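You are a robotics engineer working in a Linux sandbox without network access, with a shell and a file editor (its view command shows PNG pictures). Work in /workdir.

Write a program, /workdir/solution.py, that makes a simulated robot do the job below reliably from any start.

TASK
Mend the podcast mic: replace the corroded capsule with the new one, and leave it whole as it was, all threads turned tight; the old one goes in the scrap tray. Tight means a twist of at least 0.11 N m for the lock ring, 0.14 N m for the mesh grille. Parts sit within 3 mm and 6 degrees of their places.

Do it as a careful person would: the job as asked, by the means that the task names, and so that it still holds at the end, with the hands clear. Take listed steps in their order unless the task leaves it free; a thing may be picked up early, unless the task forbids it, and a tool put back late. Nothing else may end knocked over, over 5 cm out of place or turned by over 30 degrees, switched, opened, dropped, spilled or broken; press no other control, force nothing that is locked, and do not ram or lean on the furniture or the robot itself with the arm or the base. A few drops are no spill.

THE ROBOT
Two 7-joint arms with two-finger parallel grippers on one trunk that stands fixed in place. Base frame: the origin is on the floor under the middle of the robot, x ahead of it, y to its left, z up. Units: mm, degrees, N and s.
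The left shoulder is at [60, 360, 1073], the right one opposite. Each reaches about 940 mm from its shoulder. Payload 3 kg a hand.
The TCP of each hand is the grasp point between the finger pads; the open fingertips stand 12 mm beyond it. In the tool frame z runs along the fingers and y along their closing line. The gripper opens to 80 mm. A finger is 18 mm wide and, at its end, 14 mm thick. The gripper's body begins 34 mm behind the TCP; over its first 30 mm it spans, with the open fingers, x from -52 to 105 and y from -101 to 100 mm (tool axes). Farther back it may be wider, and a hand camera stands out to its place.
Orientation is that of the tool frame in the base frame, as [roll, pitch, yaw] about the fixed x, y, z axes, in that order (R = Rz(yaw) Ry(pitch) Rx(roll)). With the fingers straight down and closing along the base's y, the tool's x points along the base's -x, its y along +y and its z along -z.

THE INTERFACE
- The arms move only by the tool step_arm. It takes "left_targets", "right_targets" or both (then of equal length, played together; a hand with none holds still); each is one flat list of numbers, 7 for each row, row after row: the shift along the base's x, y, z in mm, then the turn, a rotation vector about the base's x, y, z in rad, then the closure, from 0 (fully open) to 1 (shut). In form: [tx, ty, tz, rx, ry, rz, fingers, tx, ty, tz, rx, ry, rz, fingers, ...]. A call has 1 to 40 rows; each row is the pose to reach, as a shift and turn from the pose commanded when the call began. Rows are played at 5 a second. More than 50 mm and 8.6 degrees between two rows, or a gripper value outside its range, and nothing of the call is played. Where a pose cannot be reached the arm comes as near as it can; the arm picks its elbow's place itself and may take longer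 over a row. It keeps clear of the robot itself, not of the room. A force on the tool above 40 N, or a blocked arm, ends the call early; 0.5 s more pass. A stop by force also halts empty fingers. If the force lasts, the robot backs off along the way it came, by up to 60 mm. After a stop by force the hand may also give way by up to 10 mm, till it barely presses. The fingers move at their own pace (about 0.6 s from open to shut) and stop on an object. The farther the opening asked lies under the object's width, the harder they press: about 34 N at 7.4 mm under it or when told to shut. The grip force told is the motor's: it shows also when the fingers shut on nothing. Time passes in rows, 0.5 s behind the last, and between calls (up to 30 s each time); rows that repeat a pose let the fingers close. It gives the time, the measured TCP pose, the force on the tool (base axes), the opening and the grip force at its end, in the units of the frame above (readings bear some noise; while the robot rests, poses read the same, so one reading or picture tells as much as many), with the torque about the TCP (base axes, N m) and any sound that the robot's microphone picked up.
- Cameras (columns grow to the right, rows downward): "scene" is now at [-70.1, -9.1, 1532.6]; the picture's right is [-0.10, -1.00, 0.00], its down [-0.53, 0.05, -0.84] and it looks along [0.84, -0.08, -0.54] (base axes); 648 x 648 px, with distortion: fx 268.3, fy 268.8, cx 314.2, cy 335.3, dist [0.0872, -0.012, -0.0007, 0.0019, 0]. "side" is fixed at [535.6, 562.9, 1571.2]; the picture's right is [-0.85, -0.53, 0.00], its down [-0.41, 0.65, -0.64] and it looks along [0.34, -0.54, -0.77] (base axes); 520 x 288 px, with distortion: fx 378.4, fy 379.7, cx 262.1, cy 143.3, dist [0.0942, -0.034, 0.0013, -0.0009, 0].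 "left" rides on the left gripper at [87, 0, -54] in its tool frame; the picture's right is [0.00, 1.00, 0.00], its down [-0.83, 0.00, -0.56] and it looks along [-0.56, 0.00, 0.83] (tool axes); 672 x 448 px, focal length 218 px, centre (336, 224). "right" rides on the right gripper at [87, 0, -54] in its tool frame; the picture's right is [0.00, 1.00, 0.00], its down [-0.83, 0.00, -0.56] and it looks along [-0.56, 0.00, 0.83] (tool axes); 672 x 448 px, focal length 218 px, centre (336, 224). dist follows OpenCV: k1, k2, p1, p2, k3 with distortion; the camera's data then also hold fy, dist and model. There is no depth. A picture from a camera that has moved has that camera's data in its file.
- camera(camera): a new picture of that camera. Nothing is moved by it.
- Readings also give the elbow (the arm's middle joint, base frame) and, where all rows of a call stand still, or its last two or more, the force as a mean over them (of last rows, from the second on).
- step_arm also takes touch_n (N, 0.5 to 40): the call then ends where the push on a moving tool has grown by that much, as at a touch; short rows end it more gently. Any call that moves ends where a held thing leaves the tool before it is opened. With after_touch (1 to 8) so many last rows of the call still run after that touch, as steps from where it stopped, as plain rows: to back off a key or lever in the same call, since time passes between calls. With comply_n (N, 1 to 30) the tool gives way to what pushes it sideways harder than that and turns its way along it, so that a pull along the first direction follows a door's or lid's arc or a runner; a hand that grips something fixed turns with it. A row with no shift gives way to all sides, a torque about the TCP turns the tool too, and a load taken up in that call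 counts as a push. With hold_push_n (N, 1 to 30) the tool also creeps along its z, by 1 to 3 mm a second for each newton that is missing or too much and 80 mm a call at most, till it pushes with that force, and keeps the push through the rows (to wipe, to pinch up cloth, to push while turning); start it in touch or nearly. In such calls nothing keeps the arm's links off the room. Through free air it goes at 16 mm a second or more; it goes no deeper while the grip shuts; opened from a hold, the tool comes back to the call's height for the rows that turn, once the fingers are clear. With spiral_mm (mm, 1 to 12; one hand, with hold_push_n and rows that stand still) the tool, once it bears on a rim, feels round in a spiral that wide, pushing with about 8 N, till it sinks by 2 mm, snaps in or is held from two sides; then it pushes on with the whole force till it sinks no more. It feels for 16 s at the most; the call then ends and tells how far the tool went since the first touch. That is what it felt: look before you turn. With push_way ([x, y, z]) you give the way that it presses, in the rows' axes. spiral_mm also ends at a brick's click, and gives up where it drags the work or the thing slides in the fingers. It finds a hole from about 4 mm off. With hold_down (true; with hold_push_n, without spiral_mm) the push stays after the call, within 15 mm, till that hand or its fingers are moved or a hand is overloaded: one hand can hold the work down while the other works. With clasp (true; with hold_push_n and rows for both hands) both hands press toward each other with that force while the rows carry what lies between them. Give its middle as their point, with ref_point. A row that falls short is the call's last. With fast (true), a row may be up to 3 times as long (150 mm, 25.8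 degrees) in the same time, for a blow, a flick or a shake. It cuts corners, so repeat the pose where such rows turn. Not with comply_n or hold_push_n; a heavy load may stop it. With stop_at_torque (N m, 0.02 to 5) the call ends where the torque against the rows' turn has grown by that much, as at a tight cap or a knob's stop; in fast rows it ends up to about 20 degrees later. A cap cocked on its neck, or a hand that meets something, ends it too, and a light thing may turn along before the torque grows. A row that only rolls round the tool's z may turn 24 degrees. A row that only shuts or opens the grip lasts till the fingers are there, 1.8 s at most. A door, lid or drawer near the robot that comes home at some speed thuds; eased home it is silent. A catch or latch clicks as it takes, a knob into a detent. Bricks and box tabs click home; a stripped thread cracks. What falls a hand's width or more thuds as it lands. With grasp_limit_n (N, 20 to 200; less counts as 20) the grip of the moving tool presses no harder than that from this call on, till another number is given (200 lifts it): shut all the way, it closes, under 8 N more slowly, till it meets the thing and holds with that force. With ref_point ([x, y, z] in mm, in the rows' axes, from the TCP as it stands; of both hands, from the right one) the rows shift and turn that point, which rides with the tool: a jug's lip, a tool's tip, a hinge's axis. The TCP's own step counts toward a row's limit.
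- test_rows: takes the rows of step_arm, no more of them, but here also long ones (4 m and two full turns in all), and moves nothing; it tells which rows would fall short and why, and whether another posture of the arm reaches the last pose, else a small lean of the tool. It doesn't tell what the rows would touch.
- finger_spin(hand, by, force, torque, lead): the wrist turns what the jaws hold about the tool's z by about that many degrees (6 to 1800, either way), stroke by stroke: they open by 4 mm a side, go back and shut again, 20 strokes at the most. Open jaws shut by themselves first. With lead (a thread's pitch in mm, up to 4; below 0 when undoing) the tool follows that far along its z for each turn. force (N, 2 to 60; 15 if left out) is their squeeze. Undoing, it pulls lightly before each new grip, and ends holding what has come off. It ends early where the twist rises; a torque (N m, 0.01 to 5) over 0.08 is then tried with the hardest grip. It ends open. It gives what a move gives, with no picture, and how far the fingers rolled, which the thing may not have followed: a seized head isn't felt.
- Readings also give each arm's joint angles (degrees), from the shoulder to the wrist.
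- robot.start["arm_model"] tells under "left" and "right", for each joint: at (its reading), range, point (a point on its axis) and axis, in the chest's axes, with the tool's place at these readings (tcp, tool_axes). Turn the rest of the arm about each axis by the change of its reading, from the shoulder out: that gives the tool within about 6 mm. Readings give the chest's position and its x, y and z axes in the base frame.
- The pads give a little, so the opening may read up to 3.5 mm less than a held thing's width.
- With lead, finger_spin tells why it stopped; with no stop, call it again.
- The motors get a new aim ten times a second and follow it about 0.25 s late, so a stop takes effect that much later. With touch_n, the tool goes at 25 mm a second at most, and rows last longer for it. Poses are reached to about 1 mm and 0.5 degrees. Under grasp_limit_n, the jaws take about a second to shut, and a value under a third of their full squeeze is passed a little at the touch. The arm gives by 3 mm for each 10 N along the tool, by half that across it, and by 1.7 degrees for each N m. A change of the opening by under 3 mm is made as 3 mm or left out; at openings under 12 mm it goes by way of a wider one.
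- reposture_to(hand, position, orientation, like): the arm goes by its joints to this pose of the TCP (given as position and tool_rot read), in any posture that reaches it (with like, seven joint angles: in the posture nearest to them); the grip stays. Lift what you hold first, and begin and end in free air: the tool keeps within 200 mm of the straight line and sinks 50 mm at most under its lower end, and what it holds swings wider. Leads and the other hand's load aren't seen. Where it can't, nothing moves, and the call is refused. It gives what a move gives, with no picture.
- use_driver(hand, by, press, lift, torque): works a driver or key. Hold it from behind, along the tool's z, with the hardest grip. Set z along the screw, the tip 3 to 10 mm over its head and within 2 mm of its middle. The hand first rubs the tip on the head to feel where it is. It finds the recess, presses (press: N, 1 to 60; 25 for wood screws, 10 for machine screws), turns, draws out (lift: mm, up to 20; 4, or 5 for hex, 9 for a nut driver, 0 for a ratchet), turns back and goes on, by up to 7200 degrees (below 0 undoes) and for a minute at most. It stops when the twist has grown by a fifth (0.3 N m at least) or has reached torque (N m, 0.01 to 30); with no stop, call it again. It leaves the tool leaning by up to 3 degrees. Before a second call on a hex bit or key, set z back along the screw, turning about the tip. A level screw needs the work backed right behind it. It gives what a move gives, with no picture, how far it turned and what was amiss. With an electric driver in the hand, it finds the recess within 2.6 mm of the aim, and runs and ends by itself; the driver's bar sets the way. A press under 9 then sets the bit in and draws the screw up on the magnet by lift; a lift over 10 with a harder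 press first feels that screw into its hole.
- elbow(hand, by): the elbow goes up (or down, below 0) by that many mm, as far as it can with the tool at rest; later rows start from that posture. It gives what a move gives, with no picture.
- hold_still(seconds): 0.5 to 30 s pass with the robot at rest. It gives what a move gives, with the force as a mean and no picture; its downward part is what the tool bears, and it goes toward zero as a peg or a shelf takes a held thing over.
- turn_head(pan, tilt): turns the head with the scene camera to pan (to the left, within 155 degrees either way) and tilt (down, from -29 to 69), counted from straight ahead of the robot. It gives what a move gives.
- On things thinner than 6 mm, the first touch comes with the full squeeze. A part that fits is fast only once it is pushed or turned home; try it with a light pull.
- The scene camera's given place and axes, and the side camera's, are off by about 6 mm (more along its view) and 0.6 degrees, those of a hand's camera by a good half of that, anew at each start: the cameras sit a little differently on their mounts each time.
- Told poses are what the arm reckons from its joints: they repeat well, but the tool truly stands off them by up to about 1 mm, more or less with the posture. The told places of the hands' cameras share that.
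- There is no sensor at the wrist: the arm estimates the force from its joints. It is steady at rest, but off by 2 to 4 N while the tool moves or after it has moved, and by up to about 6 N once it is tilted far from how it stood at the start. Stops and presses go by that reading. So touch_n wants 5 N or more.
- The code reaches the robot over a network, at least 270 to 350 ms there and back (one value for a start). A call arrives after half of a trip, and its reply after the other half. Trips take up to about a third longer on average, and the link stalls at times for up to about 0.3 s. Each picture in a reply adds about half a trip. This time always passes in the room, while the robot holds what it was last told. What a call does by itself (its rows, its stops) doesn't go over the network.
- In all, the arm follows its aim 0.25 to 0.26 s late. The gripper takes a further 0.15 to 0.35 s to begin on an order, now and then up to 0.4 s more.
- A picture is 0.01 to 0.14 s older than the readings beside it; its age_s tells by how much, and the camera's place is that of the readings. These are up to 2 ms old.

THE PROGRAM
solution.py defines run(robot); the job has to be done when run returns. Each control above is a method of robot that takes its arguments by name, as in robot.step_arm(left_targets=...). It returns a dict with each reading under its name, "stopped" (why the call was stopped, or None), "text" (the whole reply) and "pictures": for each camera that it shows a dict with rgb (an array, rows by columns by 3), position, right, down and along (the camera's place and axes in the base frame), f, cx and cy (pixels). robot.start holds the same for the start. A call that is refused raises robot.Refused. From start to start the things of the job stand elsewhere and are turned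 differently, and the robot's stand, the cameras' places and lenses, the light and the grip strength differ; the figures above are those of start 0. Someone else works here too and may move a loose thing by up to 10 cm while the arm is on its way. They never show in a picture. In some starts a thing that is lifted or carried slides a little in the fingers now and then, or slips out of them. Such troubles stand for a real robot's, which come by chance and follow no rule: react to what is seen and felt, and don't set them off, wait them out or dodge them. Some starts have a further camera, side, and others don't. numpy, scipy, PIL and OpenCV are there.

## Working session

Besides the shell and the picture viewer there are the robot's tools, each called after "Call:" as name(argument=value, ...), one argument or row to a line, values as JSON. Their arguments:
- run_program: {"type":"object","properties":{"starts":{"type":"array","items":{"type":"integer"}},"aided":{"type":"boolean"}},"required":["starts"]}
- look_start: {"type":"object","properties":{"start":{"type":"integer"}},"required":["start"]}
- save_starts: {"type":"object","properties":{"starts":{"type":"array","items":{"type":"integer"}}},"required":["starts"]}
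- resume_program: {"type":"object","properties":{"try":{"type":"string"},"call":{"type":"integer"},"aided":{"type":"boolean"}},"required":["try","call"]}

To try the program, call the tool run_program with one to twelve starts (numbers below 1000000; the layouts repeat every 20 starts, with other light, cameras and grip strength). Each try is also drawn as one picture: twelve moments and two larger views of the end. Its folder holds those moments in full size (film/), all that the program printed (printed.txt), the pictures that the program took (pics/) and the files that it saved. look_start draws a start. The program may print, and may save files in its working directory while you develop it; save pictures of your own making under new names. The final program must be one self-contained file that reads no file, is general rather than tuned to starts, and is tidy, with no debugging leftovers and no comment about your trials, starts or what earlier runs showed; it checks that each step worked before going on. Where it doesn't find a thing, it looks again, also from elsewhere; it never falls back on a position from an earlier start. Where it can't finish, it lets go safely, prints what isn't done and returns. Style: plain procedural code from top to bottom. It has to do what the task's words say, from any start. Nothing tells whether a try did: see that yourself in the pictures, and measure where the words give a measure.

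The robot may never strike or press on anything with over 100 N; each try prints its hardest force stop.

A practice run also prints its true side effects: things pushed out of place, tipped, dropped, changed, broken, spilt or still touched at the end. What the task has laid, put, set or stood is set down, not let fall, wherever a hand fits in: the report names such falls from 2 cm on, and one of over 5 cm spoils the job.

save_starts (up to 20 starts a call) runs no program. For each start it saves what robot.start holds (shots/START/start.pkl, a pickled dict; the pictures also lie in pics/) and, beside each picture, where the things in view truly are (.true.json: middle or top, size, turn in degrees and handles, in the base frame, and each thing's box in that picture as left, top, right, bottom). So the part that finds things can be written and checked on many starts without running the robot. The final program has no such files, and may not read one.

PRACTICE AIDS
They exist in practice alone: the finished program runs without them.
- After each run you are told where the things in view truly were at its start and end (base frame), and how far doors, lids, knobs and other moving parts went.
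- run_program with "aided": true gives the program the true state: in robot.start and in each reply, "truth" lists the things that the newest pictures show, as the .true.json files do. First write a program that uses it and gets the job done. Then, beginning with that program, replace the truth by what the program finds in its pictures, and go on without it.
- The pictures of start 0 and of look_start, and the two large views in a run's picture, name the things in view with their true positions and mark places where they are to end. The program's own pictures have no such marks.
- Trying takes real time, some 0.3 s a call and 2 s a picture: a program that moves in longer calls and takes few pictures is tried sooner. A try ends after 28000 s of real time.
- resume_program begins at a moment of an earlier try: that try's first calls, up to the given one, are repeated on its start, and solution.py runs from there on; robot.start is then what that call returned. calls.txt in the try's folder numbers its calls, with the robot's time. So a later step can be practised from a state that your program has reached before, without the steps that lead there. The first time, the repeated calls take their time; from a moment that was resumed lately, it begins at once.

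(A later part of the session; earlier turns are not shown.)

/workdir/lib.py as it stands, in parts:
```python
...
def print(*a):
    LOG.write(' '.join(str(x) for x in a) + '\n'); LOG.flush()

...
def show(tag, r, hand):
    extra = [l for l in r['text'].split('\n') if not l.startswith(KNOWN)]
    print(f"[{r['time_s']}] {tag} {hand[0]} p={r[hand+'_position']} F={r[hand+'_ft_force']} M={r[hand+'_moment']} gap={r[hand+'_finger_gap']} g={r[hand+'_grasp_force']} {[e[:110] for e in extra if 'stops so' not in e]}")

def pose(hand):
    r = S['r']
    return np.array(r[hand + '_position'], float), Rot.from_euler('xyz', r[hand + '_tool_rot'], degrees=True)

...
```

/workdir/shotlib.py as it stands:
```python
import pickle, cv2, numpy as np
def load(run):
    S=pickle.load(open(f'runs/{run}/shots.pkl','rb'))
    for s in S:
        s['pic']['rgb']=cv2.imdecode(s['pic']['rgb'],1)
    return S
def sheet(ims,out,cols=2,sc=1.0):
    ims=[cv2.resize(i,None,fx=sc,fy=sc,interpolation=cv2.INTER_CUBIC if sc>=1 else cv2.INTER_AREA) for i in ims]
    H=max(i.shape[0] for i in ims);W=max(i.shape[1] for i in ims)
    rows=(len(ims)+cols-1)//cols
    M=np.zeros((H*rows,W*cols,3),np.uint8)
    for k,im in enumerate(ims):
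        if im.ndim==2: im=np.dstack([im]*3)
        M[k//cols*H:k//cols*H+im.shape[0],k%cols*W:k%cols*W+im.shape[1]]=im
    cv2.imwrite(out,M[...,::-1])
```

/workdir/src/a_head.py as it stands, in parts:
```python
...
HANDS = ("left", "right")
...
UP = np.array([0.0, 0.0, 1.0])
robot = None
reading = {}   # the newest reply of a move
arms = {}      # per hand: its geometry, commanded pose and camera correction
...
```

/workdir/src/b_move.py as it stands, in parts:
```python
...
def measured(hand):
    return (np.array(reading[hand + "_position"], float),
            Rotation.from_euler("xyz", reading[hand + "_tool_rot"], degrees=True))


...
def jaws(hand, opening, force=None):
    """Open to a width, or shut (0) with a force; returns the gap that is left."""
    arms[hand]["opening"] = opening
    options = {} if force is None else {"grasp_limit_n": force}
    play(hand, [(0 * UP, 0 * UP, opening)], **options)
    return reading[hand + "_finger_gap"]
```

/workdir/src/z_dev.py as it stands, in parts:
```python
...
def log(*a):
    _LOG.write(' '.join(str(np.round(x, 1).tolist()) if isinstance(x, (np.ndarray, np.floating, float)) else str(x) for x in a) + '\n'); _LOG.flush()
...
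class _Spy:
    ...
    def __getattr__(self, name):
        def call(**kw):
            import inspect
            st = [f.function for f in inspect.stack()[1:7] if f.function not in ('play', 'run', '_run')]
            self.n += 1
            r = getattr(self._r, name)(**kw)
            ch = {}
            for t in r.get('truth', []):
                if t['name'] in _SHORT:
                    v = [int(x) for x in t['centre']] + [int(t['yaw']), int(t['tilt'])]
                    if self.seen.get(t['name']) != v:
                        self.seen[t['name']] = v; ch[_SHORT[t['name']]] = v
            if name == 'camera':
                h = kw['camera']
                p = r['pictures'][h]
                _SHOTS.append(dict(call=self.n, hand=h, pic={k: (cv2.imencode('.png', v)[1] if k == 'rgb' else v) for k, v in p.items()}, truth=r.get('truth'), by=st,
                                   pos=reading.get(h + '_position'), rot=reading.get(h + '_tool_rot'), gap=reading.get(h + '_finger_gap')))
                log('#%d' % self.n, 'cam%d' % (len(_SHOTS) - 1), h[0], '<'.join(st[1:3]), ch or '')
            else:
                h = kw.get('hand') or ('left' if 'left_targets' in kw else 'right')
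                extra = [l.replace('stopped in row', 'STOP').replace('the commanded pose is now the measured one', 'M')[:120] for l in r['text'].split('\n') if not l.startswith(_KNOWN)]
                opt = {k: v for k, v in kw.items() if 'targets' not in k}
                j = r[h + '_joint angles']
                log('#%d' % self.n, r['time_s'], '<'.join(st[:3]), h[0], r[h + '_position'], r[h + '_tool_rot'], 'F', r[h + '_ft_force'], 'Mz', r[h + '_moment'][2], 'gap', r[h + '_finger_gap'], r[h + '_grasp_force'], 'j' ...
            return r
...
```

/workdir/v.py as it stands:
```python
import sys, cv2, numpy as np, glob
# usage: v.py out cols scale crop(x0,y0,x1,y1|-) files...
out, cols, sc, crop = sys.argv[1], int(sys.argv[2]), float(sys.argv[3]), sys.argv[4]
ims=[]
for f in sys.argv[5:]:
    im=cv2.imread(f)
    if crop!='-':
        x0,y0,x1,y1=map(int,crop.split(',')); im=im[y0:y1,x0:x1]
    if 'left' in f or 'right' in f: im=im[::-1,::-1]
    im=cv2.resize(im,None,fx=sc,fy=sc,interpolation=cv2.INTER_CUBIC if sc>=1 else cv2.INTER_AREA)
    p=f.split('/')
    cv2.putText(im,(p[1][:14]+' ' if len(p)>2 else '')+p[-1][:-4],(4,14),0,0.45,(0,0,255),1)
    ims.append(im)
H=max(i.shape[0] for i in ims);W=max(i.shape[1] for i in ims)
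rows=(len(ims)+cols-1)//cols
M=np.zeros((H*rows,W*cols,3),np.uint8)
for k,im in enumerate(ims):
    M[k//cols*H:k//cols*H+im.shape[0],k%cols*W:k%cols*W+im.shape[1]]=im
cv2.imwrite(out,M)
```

View /workdir/pics/a.png

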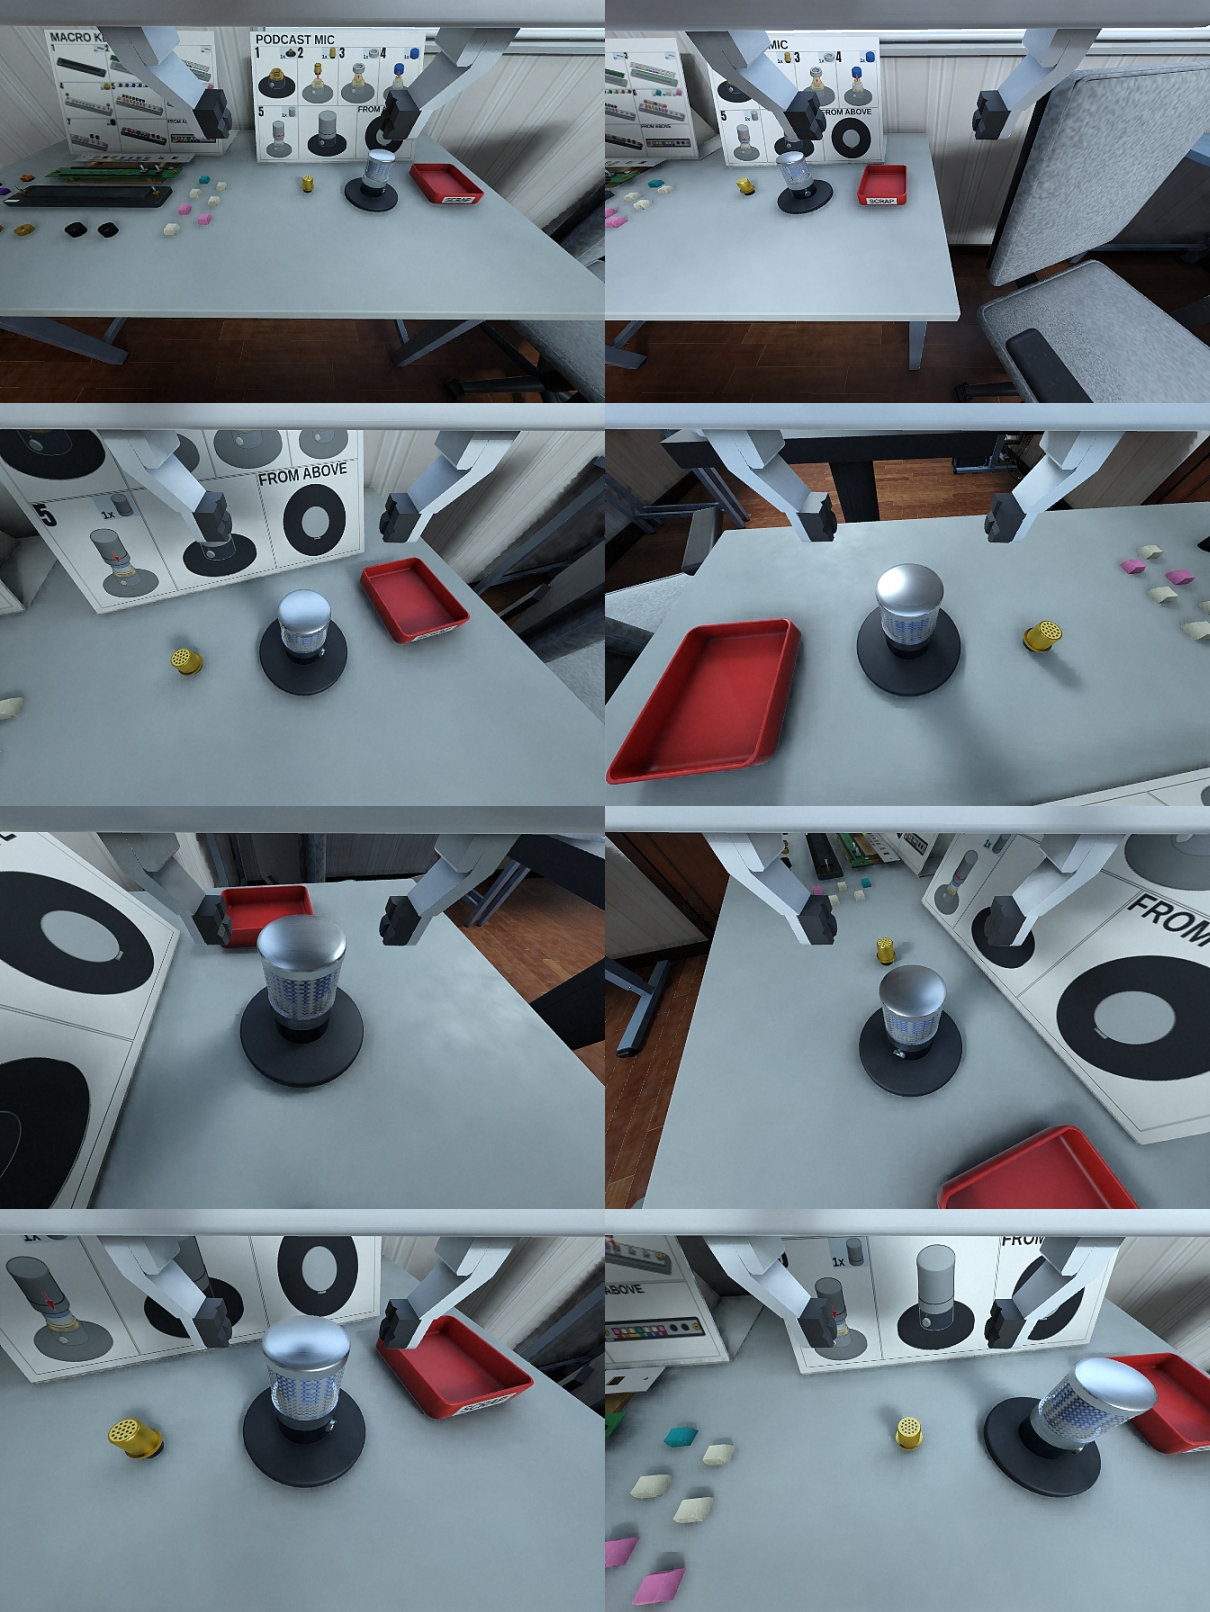

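View /workdir/start0/pics/000_scene.png

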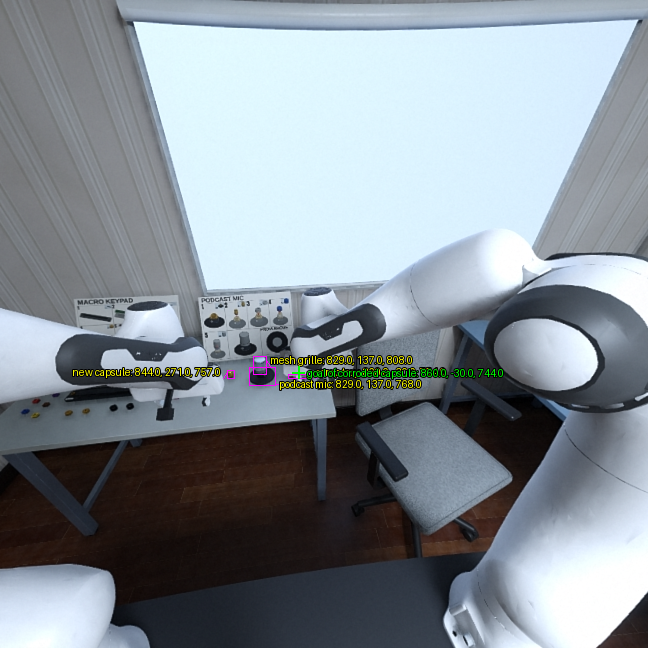

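```bash
cd /workdir; for r in 007 011 012 013 014; do echo $r; ls runs/${r}_start3/pics | grep png | tr '\n' ' '; echo; done; python3 v.py pics/a.png 4 0.45 - runs/012_start3/pics/*left.png runs/013_start3/pics/*left.png runs/014_start3/pics/*left.png
```

```text
007
020_left.png 023_left.png 026_left.png 029_left.png 031_left.png 034_left.png 038_left.png 041_left.png 043_left.png 
011
008_left.png 010_left.png 015_left.png 017_left.png 020_left.png 027_left.png 034_left.png 041_left.png 048_left.png 055_left.png 062_left.png 069_left.png 075_left.png 
012
023_left.png 025_left.png 031_left.png 034_left.png 036_left.png 040_left.png 043_left.png 046_left.png 048_left.png 050_left.png 
013
055_left.png 058_left.png 060_left.png 063_left.png 068_left.png 070_left.png 073_left.png 075_left.png 078_left.png 080_left.png 083_left.png 085_left.png 087_left.png 089_left.png 
014
099_left.png 104_left.png 106_left.png 108_left.png 117_left.png 119_left.png 122_left.png 125_left.png 
```

View /workdir/pics/a.png

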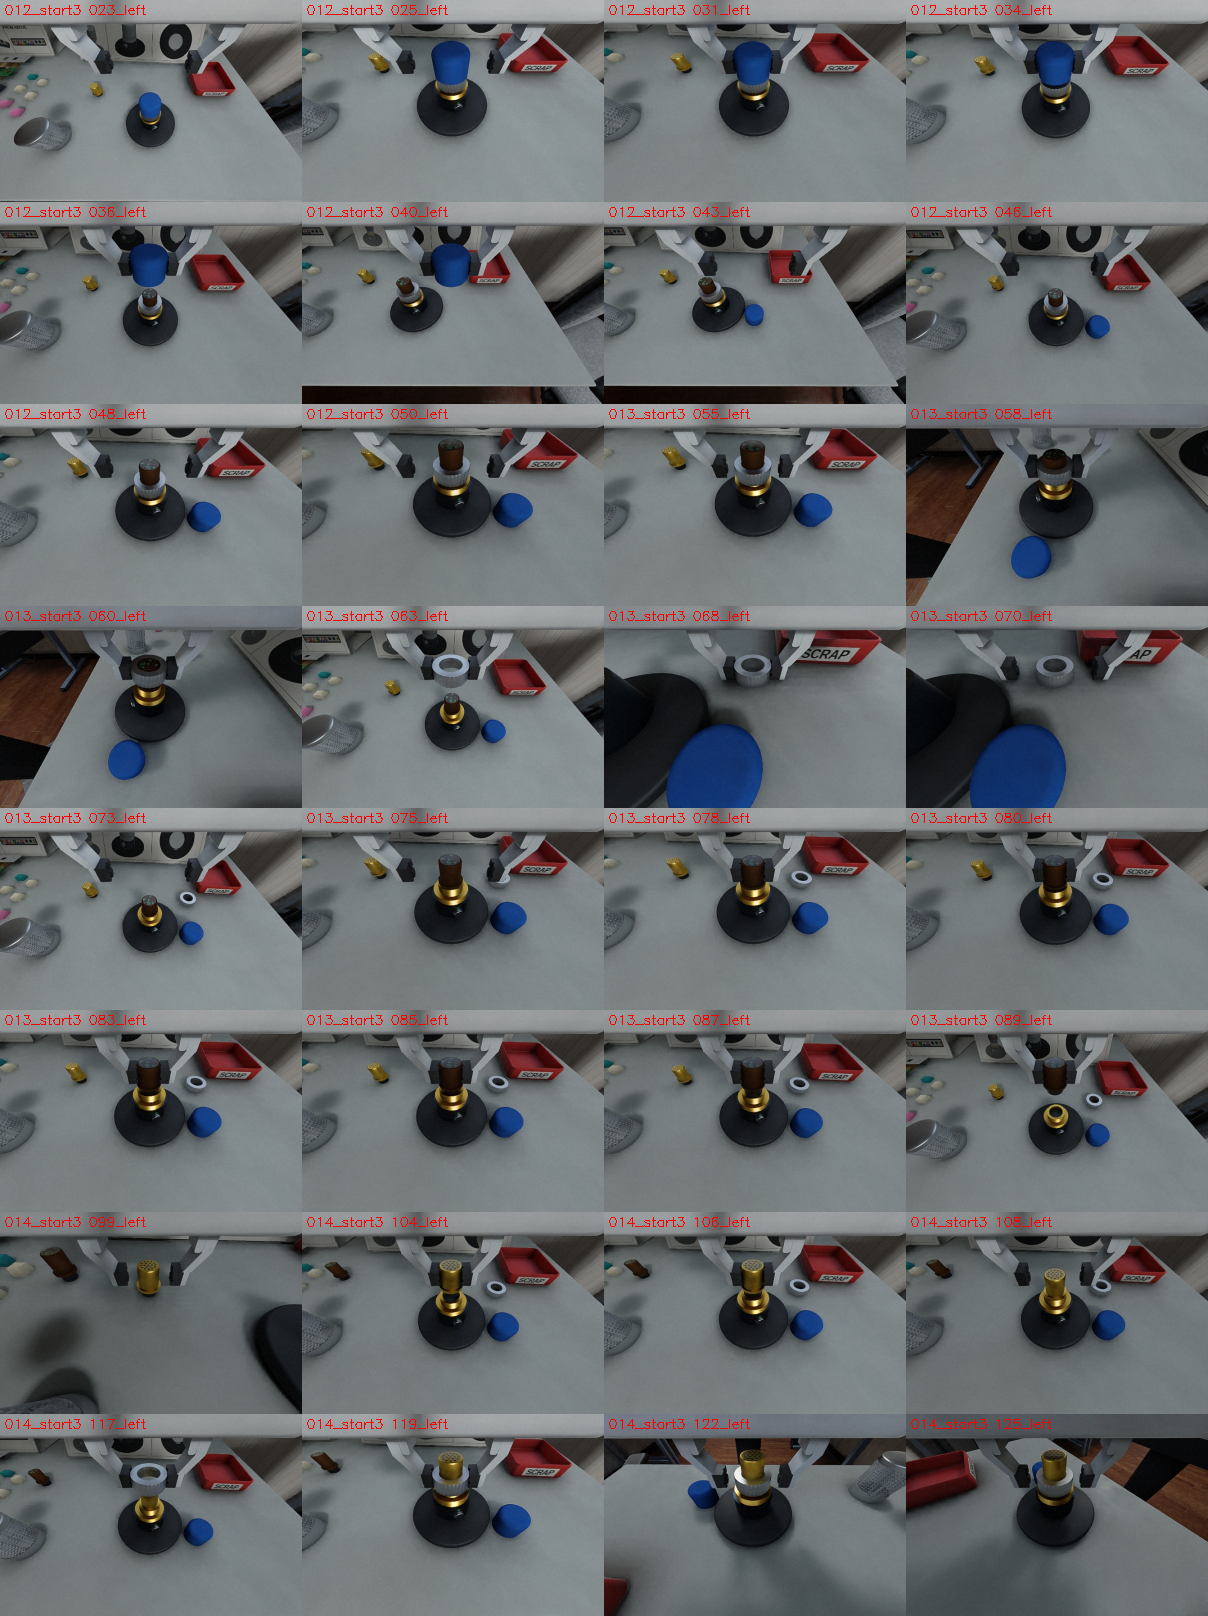

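```bash
cd /workdir; python3 -c "
from shotlib import *
import cv2
S=load('019_start0'); S6=load('019_start6'); S7=load('019_start7');S10=load('019_start10')
ims=[s[k]['pic']['rgb'][::-1,::-1][100:330,240:440] for s in (S,S6,S7,S10) for k in (6,)]
g=lambda f,b: cv2.imread(f)[::-1,::-1,::-1][b[1]:b[3],b[0]:b[2]]
ims+=[g('runs/013_start3/pics/070_left.png',(240,40,440,270)),g('runs/014_start3/pics/099_left.png',(240,40,440,270)),g('runs/012_start3/pics/050_left.png',(240,70,440,300)),g('runs/013_start3/pics/089_left.png',(240,70,440,300))]
sheet(ims,'pics/a.png',4,1.8)
"; cat runs/013_start3/pics/070_left.json; ls runs/013_start3/pics | head -5
```

```text
{"position": [653.1, -49.7, 807.4], "right": [-0.0007, 1.0, -0.0018], "down": [0.827, 0.0016, 0.5623], "along": [0.5623, -0.0011, -0.827], "f": 217.5, "cx": 336.0, "cy": 224.0, "age_s": 0.031}055_left.json
055_left.png
058_left.json
058_left.png
060_left.json
```

View /workdir/pics/a.png

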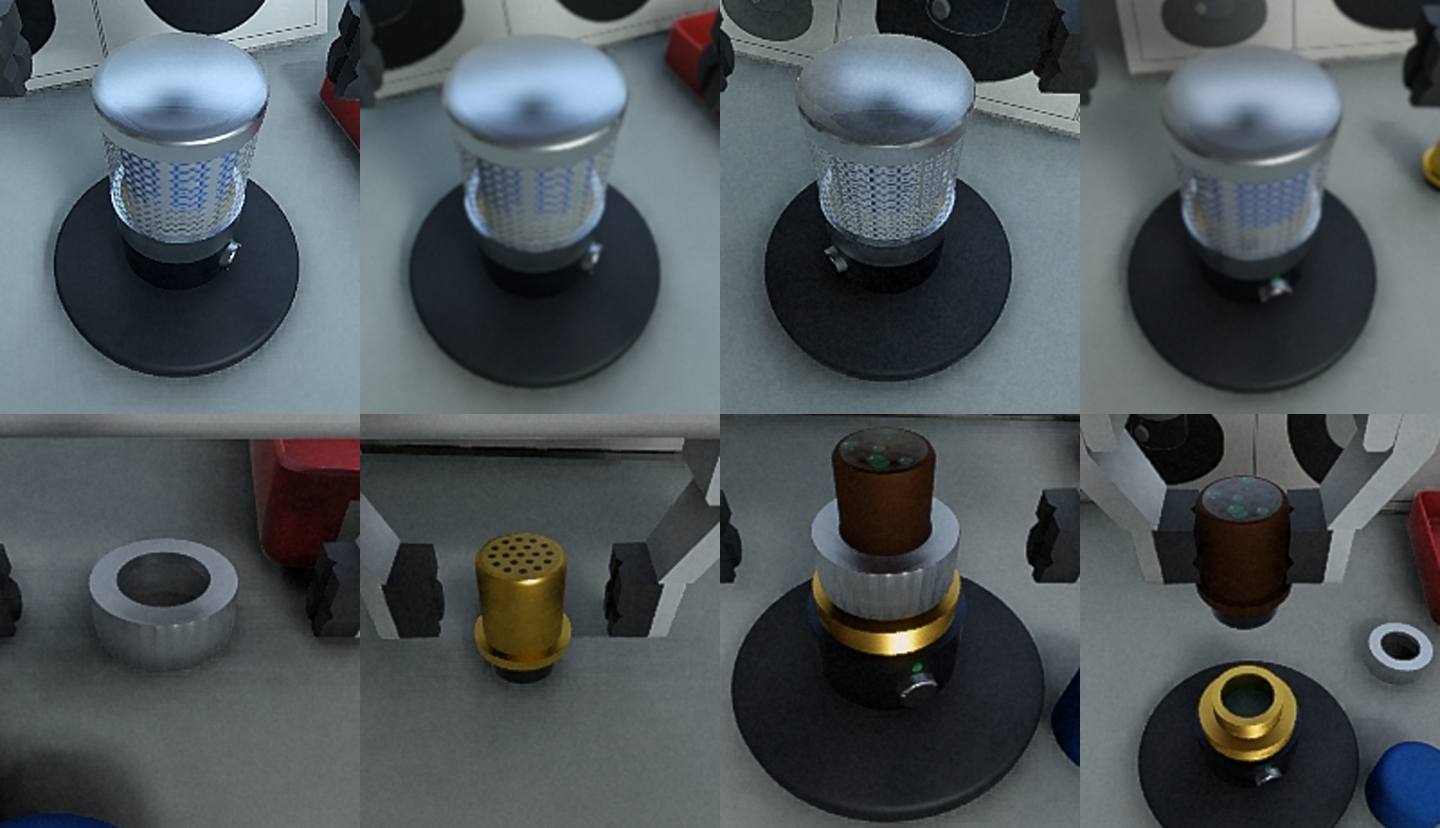

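```bash
cd /workdir; cat > src/c_see.py <<'E'


# ---------------------------------------------------------------- seeing

def look(hand):
    """Take a picture with a hand's camera and prepare it for matching."""
    picture = robot.camera(camera=hand)["pictures"][hand]
    return prepare(hand, picture, *measured(hand), reading[hand + "_finger_gap"])


def prepare(hand, picture, pos, rot, gap):
    view = dict(hand=hand, origin=np.array(picture["position"], float), f=picture["f"],
                axes=np.array([picture[k] for k in ("right", "down", "along")], float),
                centre=np.array([picture["cx"], picture["cy"]]) - 0.5)
    rgb = cv2.GaussianBlur(picture["rgb"].astype(np.float32), (0, 0), 0.7)
    clear = np.ones(rgb.shape[:2], np.uint8)
    clear[:2] = clear[:, :2] = clear[:, -2:] = 0
    body = pixels(view, pos + rot.apply([30.0, 0.0, -34.0]))
    clear[int(body[1]):] = 0
    for side in (-1, 1):
        corners = [(x, side * (gap / 2 + y), z) for x in (-12, 12)
                   for y, z in ((-1, 13), (16, 13), (-1, -10), (10, -34), (42, -34))]
        finger = pixels(view, pos + rot.apply(corners))
        cv2.fillConvexPoly(clear, cv2.convexHull(finger.astype(np.int32)), 0)
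    view["clear"] = clear > 0
    plain = rgb[view["clear"] & (np.ptp(rgb, axis=2) < 0.3 * rgb.max(axis=2))]
    white = np.median(plain[plain[:, 1] >= np.percentile(plain[:, 1], 40)], axis=0)
    view["rgb"] = rgb = rgb / white
    view["slope"] = np.stack([cv2.Sobel(rgb, -1, 1, 0), cv2.Sobel(rgb, -1, 0, 1)], axis=2) / 8
    light = rgb.mean(axis=2)
    red, _, blue = np.moveaxis(np.log((rgb + 0.05) / (rgb[..., 1:2] + 0.05)), 2, 0)
    tint = np.hypot(red, blue)
    view["is"] = dict(black=(light < 0.55) & (tint < 0.45),
                      silver=(light > 0.3) & (tint < 0.35),
                      blue=(blue > 0.3) & (red < -0.3),
                      gold=(blue < -0.4) & (red > 0.05) & (red < 0.45),
                      brown=(red > 0.25) & (blue < -0.05) & (light < 0.6),
                      red=(red > 0.75) & (blue > -0.15),
                      desk=(light > 0.4) & (tint < 0.25))
    return view


def pixels(view, points, lens=None):
    """Where points show in a picture; lens is the camera's shift (mm) and turn (degrees) on its mount."""
    lens = arms[view["hand"]]["lens"] if lens is None else lens
    axes = Rotation.from_rotvec(-lens[3:], degrees=True).as_matrix()
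    local = ((points - view["origin"]) @ view["axes"].T - lens[:3]) @ axes.T
    return view["centre"] + view["f"] * local[..., :2] / np.maximum(local[..., 2:], 1.0)


def sample(image, at):
    """The nearest pixels; what lies outside reads as the border."""
    return image[np.clip(np.rint(at[..., 1]), 0, image.shape[0] - 1).astype(int),
                 np.clip(np.rint(at[..., 0]), 0, image.shape[1] - 1).astype(int)]


def hidden(points, eye, shape):
    """Which points have one of the shape's cylinders between them and the eye."""
    ray = eye - points
    rise = np.where(np.abs(ray[..., 2]) < 1e-6, 1e-6, ray[..., 2])
    nearest = -np.sum(points[..., :2] * ray[..., :2], axis=-1) / (np.sum(ray[..., :2] ** 2, axis=-1) + 1e-9)
    blocked = np.zeros(points.shape[:-1], bool)
    for radius, low, high in shape:
        ends = np.array([low + 0.2 - points[..., 2], high - 0.2 - points[..., 2]]) / rise
        enter, leave = np.maximum(ends.min(axis=0), 0), np.minimum(ends.max(axis=0), 1)
        spot = points[..., :2] + np.clip(nearest, enter, leave)[..., None] * ray[..., :2]
        blocked |= (enter < leave) & (np.sum(spot ** 2, axis=-1) < (radius - 0.1) ** 2)
    return blocked


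def outline(name, eye, spacing):
    """The edges of a thing as seen from each eye, in its own axes: points, tangents, which show."""
    part = PARTS[name]
    facing = np.arctan2(eye[:, 1:2], eye[:, :1])
    points, tangents = [], []

    def add(radius, angle, height, upright=False):
        angle, height = np.broadcast_arrays(angle, height)
        cos, sin = np.cos(angle), np.sin(angle)
        points.append(np.stack([radius * cos, radius * sin, height], axis=-1))
        tangents.append(0 * points[-1] + UP if upright else np.stack([-sin, cos, 0 * cos], axis=-1))

    for radius, height, arc in part["rims"]:
        count = int(2 * np.pi * radius / spacing)
        angle = (np.arange(count) + 0.5) * 2 * np.pi / count - np.pi
        keep = dict(near=np.abs(angle) < 1.2, far=np.abs(angle) > 1.4, all=np.ones(count, bool))[arc]
        add(radius, facing + angle[keep], height)
    for radius, low, high in part["shape"]:
        graze = np.arccos(np.minimum(radius / np.hypot(eye[:, :1], eye[:, 1:2]), 1))
        for side in (-1, 1):
            add(radius, facing + side * graze, np.arange(low + 3, high - 2.9, spacing), True)
    points, tangents = np.concatenate(points, axis=1), np.concatenate(tangents, axis=1)
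    return points, tangents, ~hidden(points, eye[:, None], part["shape"])


def projected(view, name, feet, rot, spacing):
    """The outline of a thing at each of the feet: own points, pixels, edge normals, which show, which are in view."""
    points, tangents, shown = outline(name, (view["origin"] - feet) @ rot, spacing)
    placed = feet[:, None] + points @ rot.T
    at = pixels(view, placed)
    way = pixels(view, placed + 0.5 * tangents @ rot.T) - at
    normal = way[..., ::-1] * [1, -1] / (np.linalg.norm(way, axis=-1, keepdims=True) + 1e-9)
    return points, at, normal, shown, shown & sample(view["clear"], at)


def coloured(view, name, feet, rot):
    """The share of a thing's near side that has its colour, at each of the feet."""
    colour, radius, low, high = PARTS[name]["skin"]
    eye = (view["origin"] - feet) @ rot
    angle = np.arctan2(eye[:, 1:2], eye[:, :1]) + np.tile([-0.8, -0.3, 0.3, 0.8], 3)
    height = np.repeat(np.linspace(low, high, 3), 4) + 0 * angle
    points = np.stack([radius * np.cos(angle), radius * np.sin(angle), height], axis=-1)
    return sample(view["is"][colour], pixels(view, feet[:, None] + points @ rot.T)).mean(axis=1)


def likeness(view, name, feet, rot=np.eye(3)):
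    """How well a picture shows the thing at each of the feet, from 0 to 1."""
    score = coloured(view, name, feet, rot)
    score[score < 0.5] = 0
    chosen = np.flatnonzero(score)
    for batch in np.array_split(chosen, len(chosen) // 3000 + 1):
        _, at, normal, shown, usable = projected(view, name, feet[batch], rot, PARTS[name]["shape"][0][0] / 5 + 1)
        slope = sample(view["slope"], at)
        across = np.linalg.norm(np.einsum("nmd,nmdc->nmc", normal, slope), axis=-1)
        along = np.sqrt(np.maximum(np.sum(slope ** 2, axis=(-1, -2)) - across ** 2, 0))
        edge = np.maximum(across - 1.5 * along, 0) / (across + PARTS[name]["faint"])
        count = np.maximum(usable.sum(axis=1), 0.75 * shown.sum(axis=1))
        score[batch] = np.sqrt(score[batch]) * (edge * usable).sum(axis=1) / count
    return score


def edges(view, name, foot, rot, span):
    """The picture's edges beside the expected outline: own points, edge pixels, normals, weights."""
    points, at, normal, _, usable = (a[0] for a in projected(view, name, foot[None], rot, 2.0))
    points, at, normal = points[usable], at[usable], normal[usable]
    steps = np.arange(-span, span + 0.01, 0.25)
    line = (at[:, None] + steps[:, None] * normal[:, None]).astype(np.float32)
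    if not len(line):
        return points, at, normal, np.zeros(0)
    across, down = (cv2.remap(np.ascontiguousarray(view["slope"][:, :, i]), line, None, cv2.INTER_CUBIC)
                    for i in (0, 1))
    strength = np.linalg.norm(across * normal[:, :1, None] + down * normal[:, 1:, None], axis=-1)
    best = np.argmax(strength * (1 - 0.5 * (steps / span) ** 2), axis=1)
    around = np.clip(best[:, None] + np.arange(-5, 6), 0, len(steps) - 1)
    peak = np.take_along_axis(strength, around, axis=1)
    share = np.maximum(peak - 0.7 * peak.max(axis=1, keepdims=True), 1e-9)
    offset = (share * steps[around]).sum(axis=1) / share.sum(axis=1)
    weight = peak.max(axis=1) / (peak.max(axis=1) + 2 * PARTS[name]["faint"])
    return points, at + offset[:, None] * normal, normal, weight


def adjust(views, name, pose, leeway, spans=(4, 2.5, 2)):
    """Fit a thing to pictures. pose(x) gives its foot, its axes and the lens; x may stray by about leeway."""
    x = np.zeros(len(leeway))
    for span in spans:
        foot, rot, lens = pose(x)
        kept = arms[views[0]["hand"]]["lens"]
        arms[views[0]["hand"]]["lens"] = kept if lens is None else lens
        found = [edges(view, name, foot, rot, span) for view in views]
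        arms[views[0]["hand"]]["lens"] = kept

        def misses(x):
            foot, rot, lens = pose(x)
            return np.concatenate([x / leeway] + [
                weight * np.sum((pixels(view, foot + points @ rot.T, lens) - at) * normal, axis=1)
                for view, (points, at, normal, weight) in zip(views, found)])

        x = least_squares(misses, x, loss="soft_l1", f_scale=0.4, x_scale=leeway).x
    return x
E
cat > src/a_parts.py <<'E'
PARTS = {
    "mic": dict(shape=[(55, 0, 8), (24, 8, 98)], rims=[(55, 1, "near"), (55, 7, "far")], skin=("black", 42, 8, 8), faint=0.06),
    "grille": dict(shape=[(23.5, 0, 58)], rims=[(24, 0, "near"), (23, 58, "all")], skin=("silver", 23, 10, 50), faint=0.02),
    "liner": dict(shape=[(18.5, 0, 27)], rims=[(18.5, 0, "near"), (18, 27.5, "far")], skin=("blue", 18.5, 8, 26), faint=0.04),
    "ring": dict(shape=[(18.4, 0, 14)], rims=[(18.4, 0, "near"), (18.4, 14, "all"), (11.6, 14, "all")], skin=("silver", 15, 14, 14), faint=0.025),
    "old": dict(shape=[(11, 12, 34), (13.5, 10, 12), (9, 0, 10)], rims=[(9, 0, "near"), (13.5, 10, "near"), (10.5, 34, "far")], skin=("brown", 11, 15, 30), faint=0.04),
    "new": dict(shape=[(11, 12, 34), (13.5, 10, 12), (9, 0, 10)], rims=[(9, 0, "near"), (13.5, 10, "near"), (10.5, 34, "far")], skin=("gold", 11, 15, 30), faint=0.04),
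}
E
cat > vt.py <<'E'
# offline harness: loads the vision source
import numpy as np, cv2, pickle, sys, time
from shotlib import *
for f in ('a_head','a_parts','b_move','c_see'): exec(open(f'src/{f}.py').read())
for h in HANDS: arms[h]=dict(lens=np.zeros(6))
NAMES={'podcast mic': 'mic', 'new capsule': 'new', 'corroded capsule': 'old', 'pop liner': 'liner', 'lock ring': 'ring', 'mesh grille': 'grille', 'scrap tray': 'tray'}
def mkview(s):
    v=prepare(s['hand'],s['pic'],np.array(s['pos'],float),Rotation.from_euler('xyz',s['rot'],degrees=True),s['gap'])
    v['truth']={NAMES[t['name']]:t for t in (s['truth'] or []) if t['name'] in NAMES}; v['raw']=s['pic']['rgb']; return v
def tfoot(v,n):
    t=v['truth'][n]; return np.array([*t['centre'][:2],t['foot_top_z'][0]],float)
def overlay(v,items,box=None,sc=4):
    im=v['raw']
    ats=[]
    for n,foot,rot in items:
        _,at,nr,sh,us=projected(v,n,foot[None],rot,2.0); ats.append(at[0][us[0]])
    A=np.concatenate(ats)
    if box is None:
        c=(A.min(0)+A.max(0))/2; w=max(np.ptp(A,axis=0).max()/2+12,25); box=[int(c[0]-w),int(c[1]-w),int(2*w)]
    x0,y0,w=box; S=320; k=S/w
    M=np.array([[k,0,-k*(x0-.5)-.5],[0,k,-k*(y0-.5)-.5]])
    o=cv2.warpAffine(im,M,(S,S),flags=cv2.INTER_CUBIC)
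    for p in A@M[:,:2].T+M[:,2]: cv2.circle(o,(int(p[0]*8),int(p[1]*8)),6,(255,0,255),-1,cv2.LINE_AA,3)
    return o[::-1,::-1].copy()
E
cat > t1.py <<'E'
from vt import *
ims=[]
for st in (0,6,7,10):
    for h in HANDS: arms[h]['lens']=np.zeros(6)
    V=[mkview(s) for s in load(f'019_start{st}')]
    t0=time.time(); best=(0,)
    g=np.stack(np.meshgrid(np.arange(500,1000,4.),np.arange(-400,600,4.)),-1).reshape(-1,2)
    for z in range(680,800,12):
        feet=np.c_[g,np.full(len(g),z)]
        s=[likeness(v,'mic',feet) for v in V[:2]]
        sc=s[0]+s[1]; i=sc.argmax()
        if sc[i]>best[0]: best=(sc[i],feet[i],s[0][i],s[1][i])
    T=tfoot(V[2],'mic'); print(st,best,T,time.time()-t0)
    foot=best[1]; I=np.eye(3); C=V[2:7]; h=C[0]['hand']
    x=adjust(C[:1],'mic',lambda x:(foot+x,I,None),np.array([10,10,10.]),(8,4,3)); foot=foot+x; print(foot-T)
    x=adjust(C,'mic',lambda x:(foot+x[:3],I,x[3:]),np.array([10,10,10.,3,3,3,.3,.3,.3]),(12,6,3,2)); foot=foot+x[:3]; arms[h]['lens']=x[3:]
    print(' cal',(foot-T).round(2),x[3:].round(2))
    for v in C+V[7:]:
        x=adjust([v],'mic',lambda x:(foot+x,I,None),np.array([10,10,10.]))
        x2=adjust([v],'mic',lambda x:(foot+[*x,0],I,None),np.array([10,10.]))
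        print('   ',x.round(2),x2.round(2),likeness(v,'mic',foot[None]).round(2))
    n=tfoot(V[7],'new'); n[2]=foot[2]
    x=adjust([V[7]],'new',lambda x:(n+[*x,0],I,None),np.array([10,10.])); print(' new',x.round(2),likeness(V[7],'new',(n+[*x,0])[None]))
    ims+=[overlay(V[6],[('mic',foot,I),('grille',foot+38*UP,I)]),overlay(V[3],[('mic',foot,I),('grille',foot+38*UP,I)]),overlay(V[7],[('new',n+[*x,0],I)])]
    m=V[7]['raw'].copy(); m[~V[7]['clear']]//=2; ims.append(cv2.resize(m[::-1,::-1],(320,213)))
sheet(ims,'pics/a.png',4)
E
python3 t1.py
```

```text
0 (0,) [829. 137. 740.] 3.9777750968933105<string>:128: RuntimeWarning: invalid value encountered in divide
Traceback (most recent call last):
  File "/workdir/t1.py", line 14, in <module>
    foot=best[1]; I=np.eye(3); C=V[2:7]; h=C[0]['hand']
         ~~~~^^^
IndexError: tuple index out of range
```

```bash
cd /workdir; sed -i 's/count = np.maximum(usable.sum(axis=1), 0.75 \* shown.sum(axis=1))/count = np.maximum(usable.sum(axis=1), 0.75 * shown.sum(axis=1)) + 1/' src/c_see.py; sed -i 's/shape=\[(55, 0, 8), (24, 8, 98)\]/shape=[(55, 1, 7), (24, 8, 98)]/' src/a_parts.py
python3 - <<'E'
import re
s=open('/workdir/src/c_see.py').read()
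s=s.replace('''    for radius, low, high in part["shape"]:
        graze''','''    for radius, low, high in part["shape"][:1]:
        graze''')
open('/workdir/src/c_see.py','w').write(s)
E
python3 t1.py
```

```text
0 (np.float64(1.0997549658585202), array([832., 140., 740.]), np.float64(0.33456218710556135), np.float64(0.7651927787529589)) [829. 137. 740.] 2.720249652862549
[ 2.8675941  -2.21866435  3.53006239]
 cal [ 0.59 -0.39  3.41] [ 3.31 -1.42 -0.81  0.19 -0.44 -0.11]
    [ 0.3   0.04 -0.4 ] [0.22 0.07] [0.76]
    [-0.01  0.2  -0.06] [0.01 0.2 ] [0.75]
    [-0.04 -0.02 -0.05] [-0.04 -0.01] [0.75]
    [-0.26 -0.18 -0.21] [-0.28 -0.22] [0.73]
    [0.   0.02 0.27] [ 0.07 -0.01] [0.76]
    [-1.32 -0.12  0.93] [-1.15 -0.75] [0.53]
 new [ 0.8  -0.28] [0.6026061]
6 (np.float64(1.1737373865469456), array([804.,  56., 740.]), np.float64(0.5376595730645848), np.float64(0.6360778134823609)) [805.  57. 740.] 2.5234599113464355
[-6.03050078  0.88029035  4.9819124 ]
 cal [-0.38  0.92  7.33] [ 2.09  5.12  1.4  -0.1   0.01 -0.02]
    [ 0.15 -0.12 -0.36] [ 0.09 -0.09] [0.69]
    [-0.01  0.08 -0.36] [0.05 0.07] [0.64]
    [-0.07  0.07  0.14] [-0.08  0.04] [0.66]
    [-0.18 -0.04 -0.28] [-0.21 -0.08] [0.67]
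    [0.07 0.06 0.26] [0.13 0.03] [0.69]
    [-0.17 -0.74  0.54] [ 0.08 -1.29] [0.64]
 new [0.27 1.04] [0.54391949]
7 (np.float64(1.0249084326726945), array([ 808., -108.,  740.]), np.float64(0.7134042339940126), np.float64(0.3115041986786819)) [ 809. -107.  740.] 2.1244254112243652
[2.33276761 4.00159259 3.4481424 ]
 cal [1.1  0.84 3.37] [-2.13 -2.   -0.94 -0.02 -0.1  -0.04]
    [ 0.08  0.02 -0.24] [0.03 0.01] [0.73]
    [-0.1  -0.1  -0.22] [-0.05 -0.09] [0.75]
    [-0.   -0.08  0.21] [-0.02 -0.03] [0.72]
    [-0.06  0.06 -0.45] [-0.1   0.16] [0.72]
    [ 0.07 -0.04  0.16] [ 0.11 -0.02] [0.73]
    [-1.07 -0.49  0.58] [-0.78 -0.86] [0.51]
 new [-0.38  0.49] [0.47323486]
10 (np.float64(1.2274591367323526), array([780., 224., 740.]), np.float64(0.6526178528744504), np.float64(0.5748412838579021)) [777. 224. 740.] 2.5108609199523926
[-0.62401039  1.72962227  2.49835289]
 cal [ 0.69 -0.1   3.65] [-0.48  1.58  0.71 -0.03 -0.23 -0.07]
    [ 0.21 -0.05 -0.77] [ 0.08 -0.01] [0.67]
    [-0.02  0.08 -0.2 ] [0.02 0.07] [0.66]
    [-0.07  0.13  0.55] [-0.07 -0.03] [0.67]
    [-0.06  0.04 -0.83] [-0.11 -0.1 ] [0.7]
    [0.04 0.06 0.11] [0.06 0.05] [0.7]
    [-0.06  0.37 -0.43] [-0.07  0.19] [0.71]
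 new [ 0.86 -0.04] [0.5437224]
```

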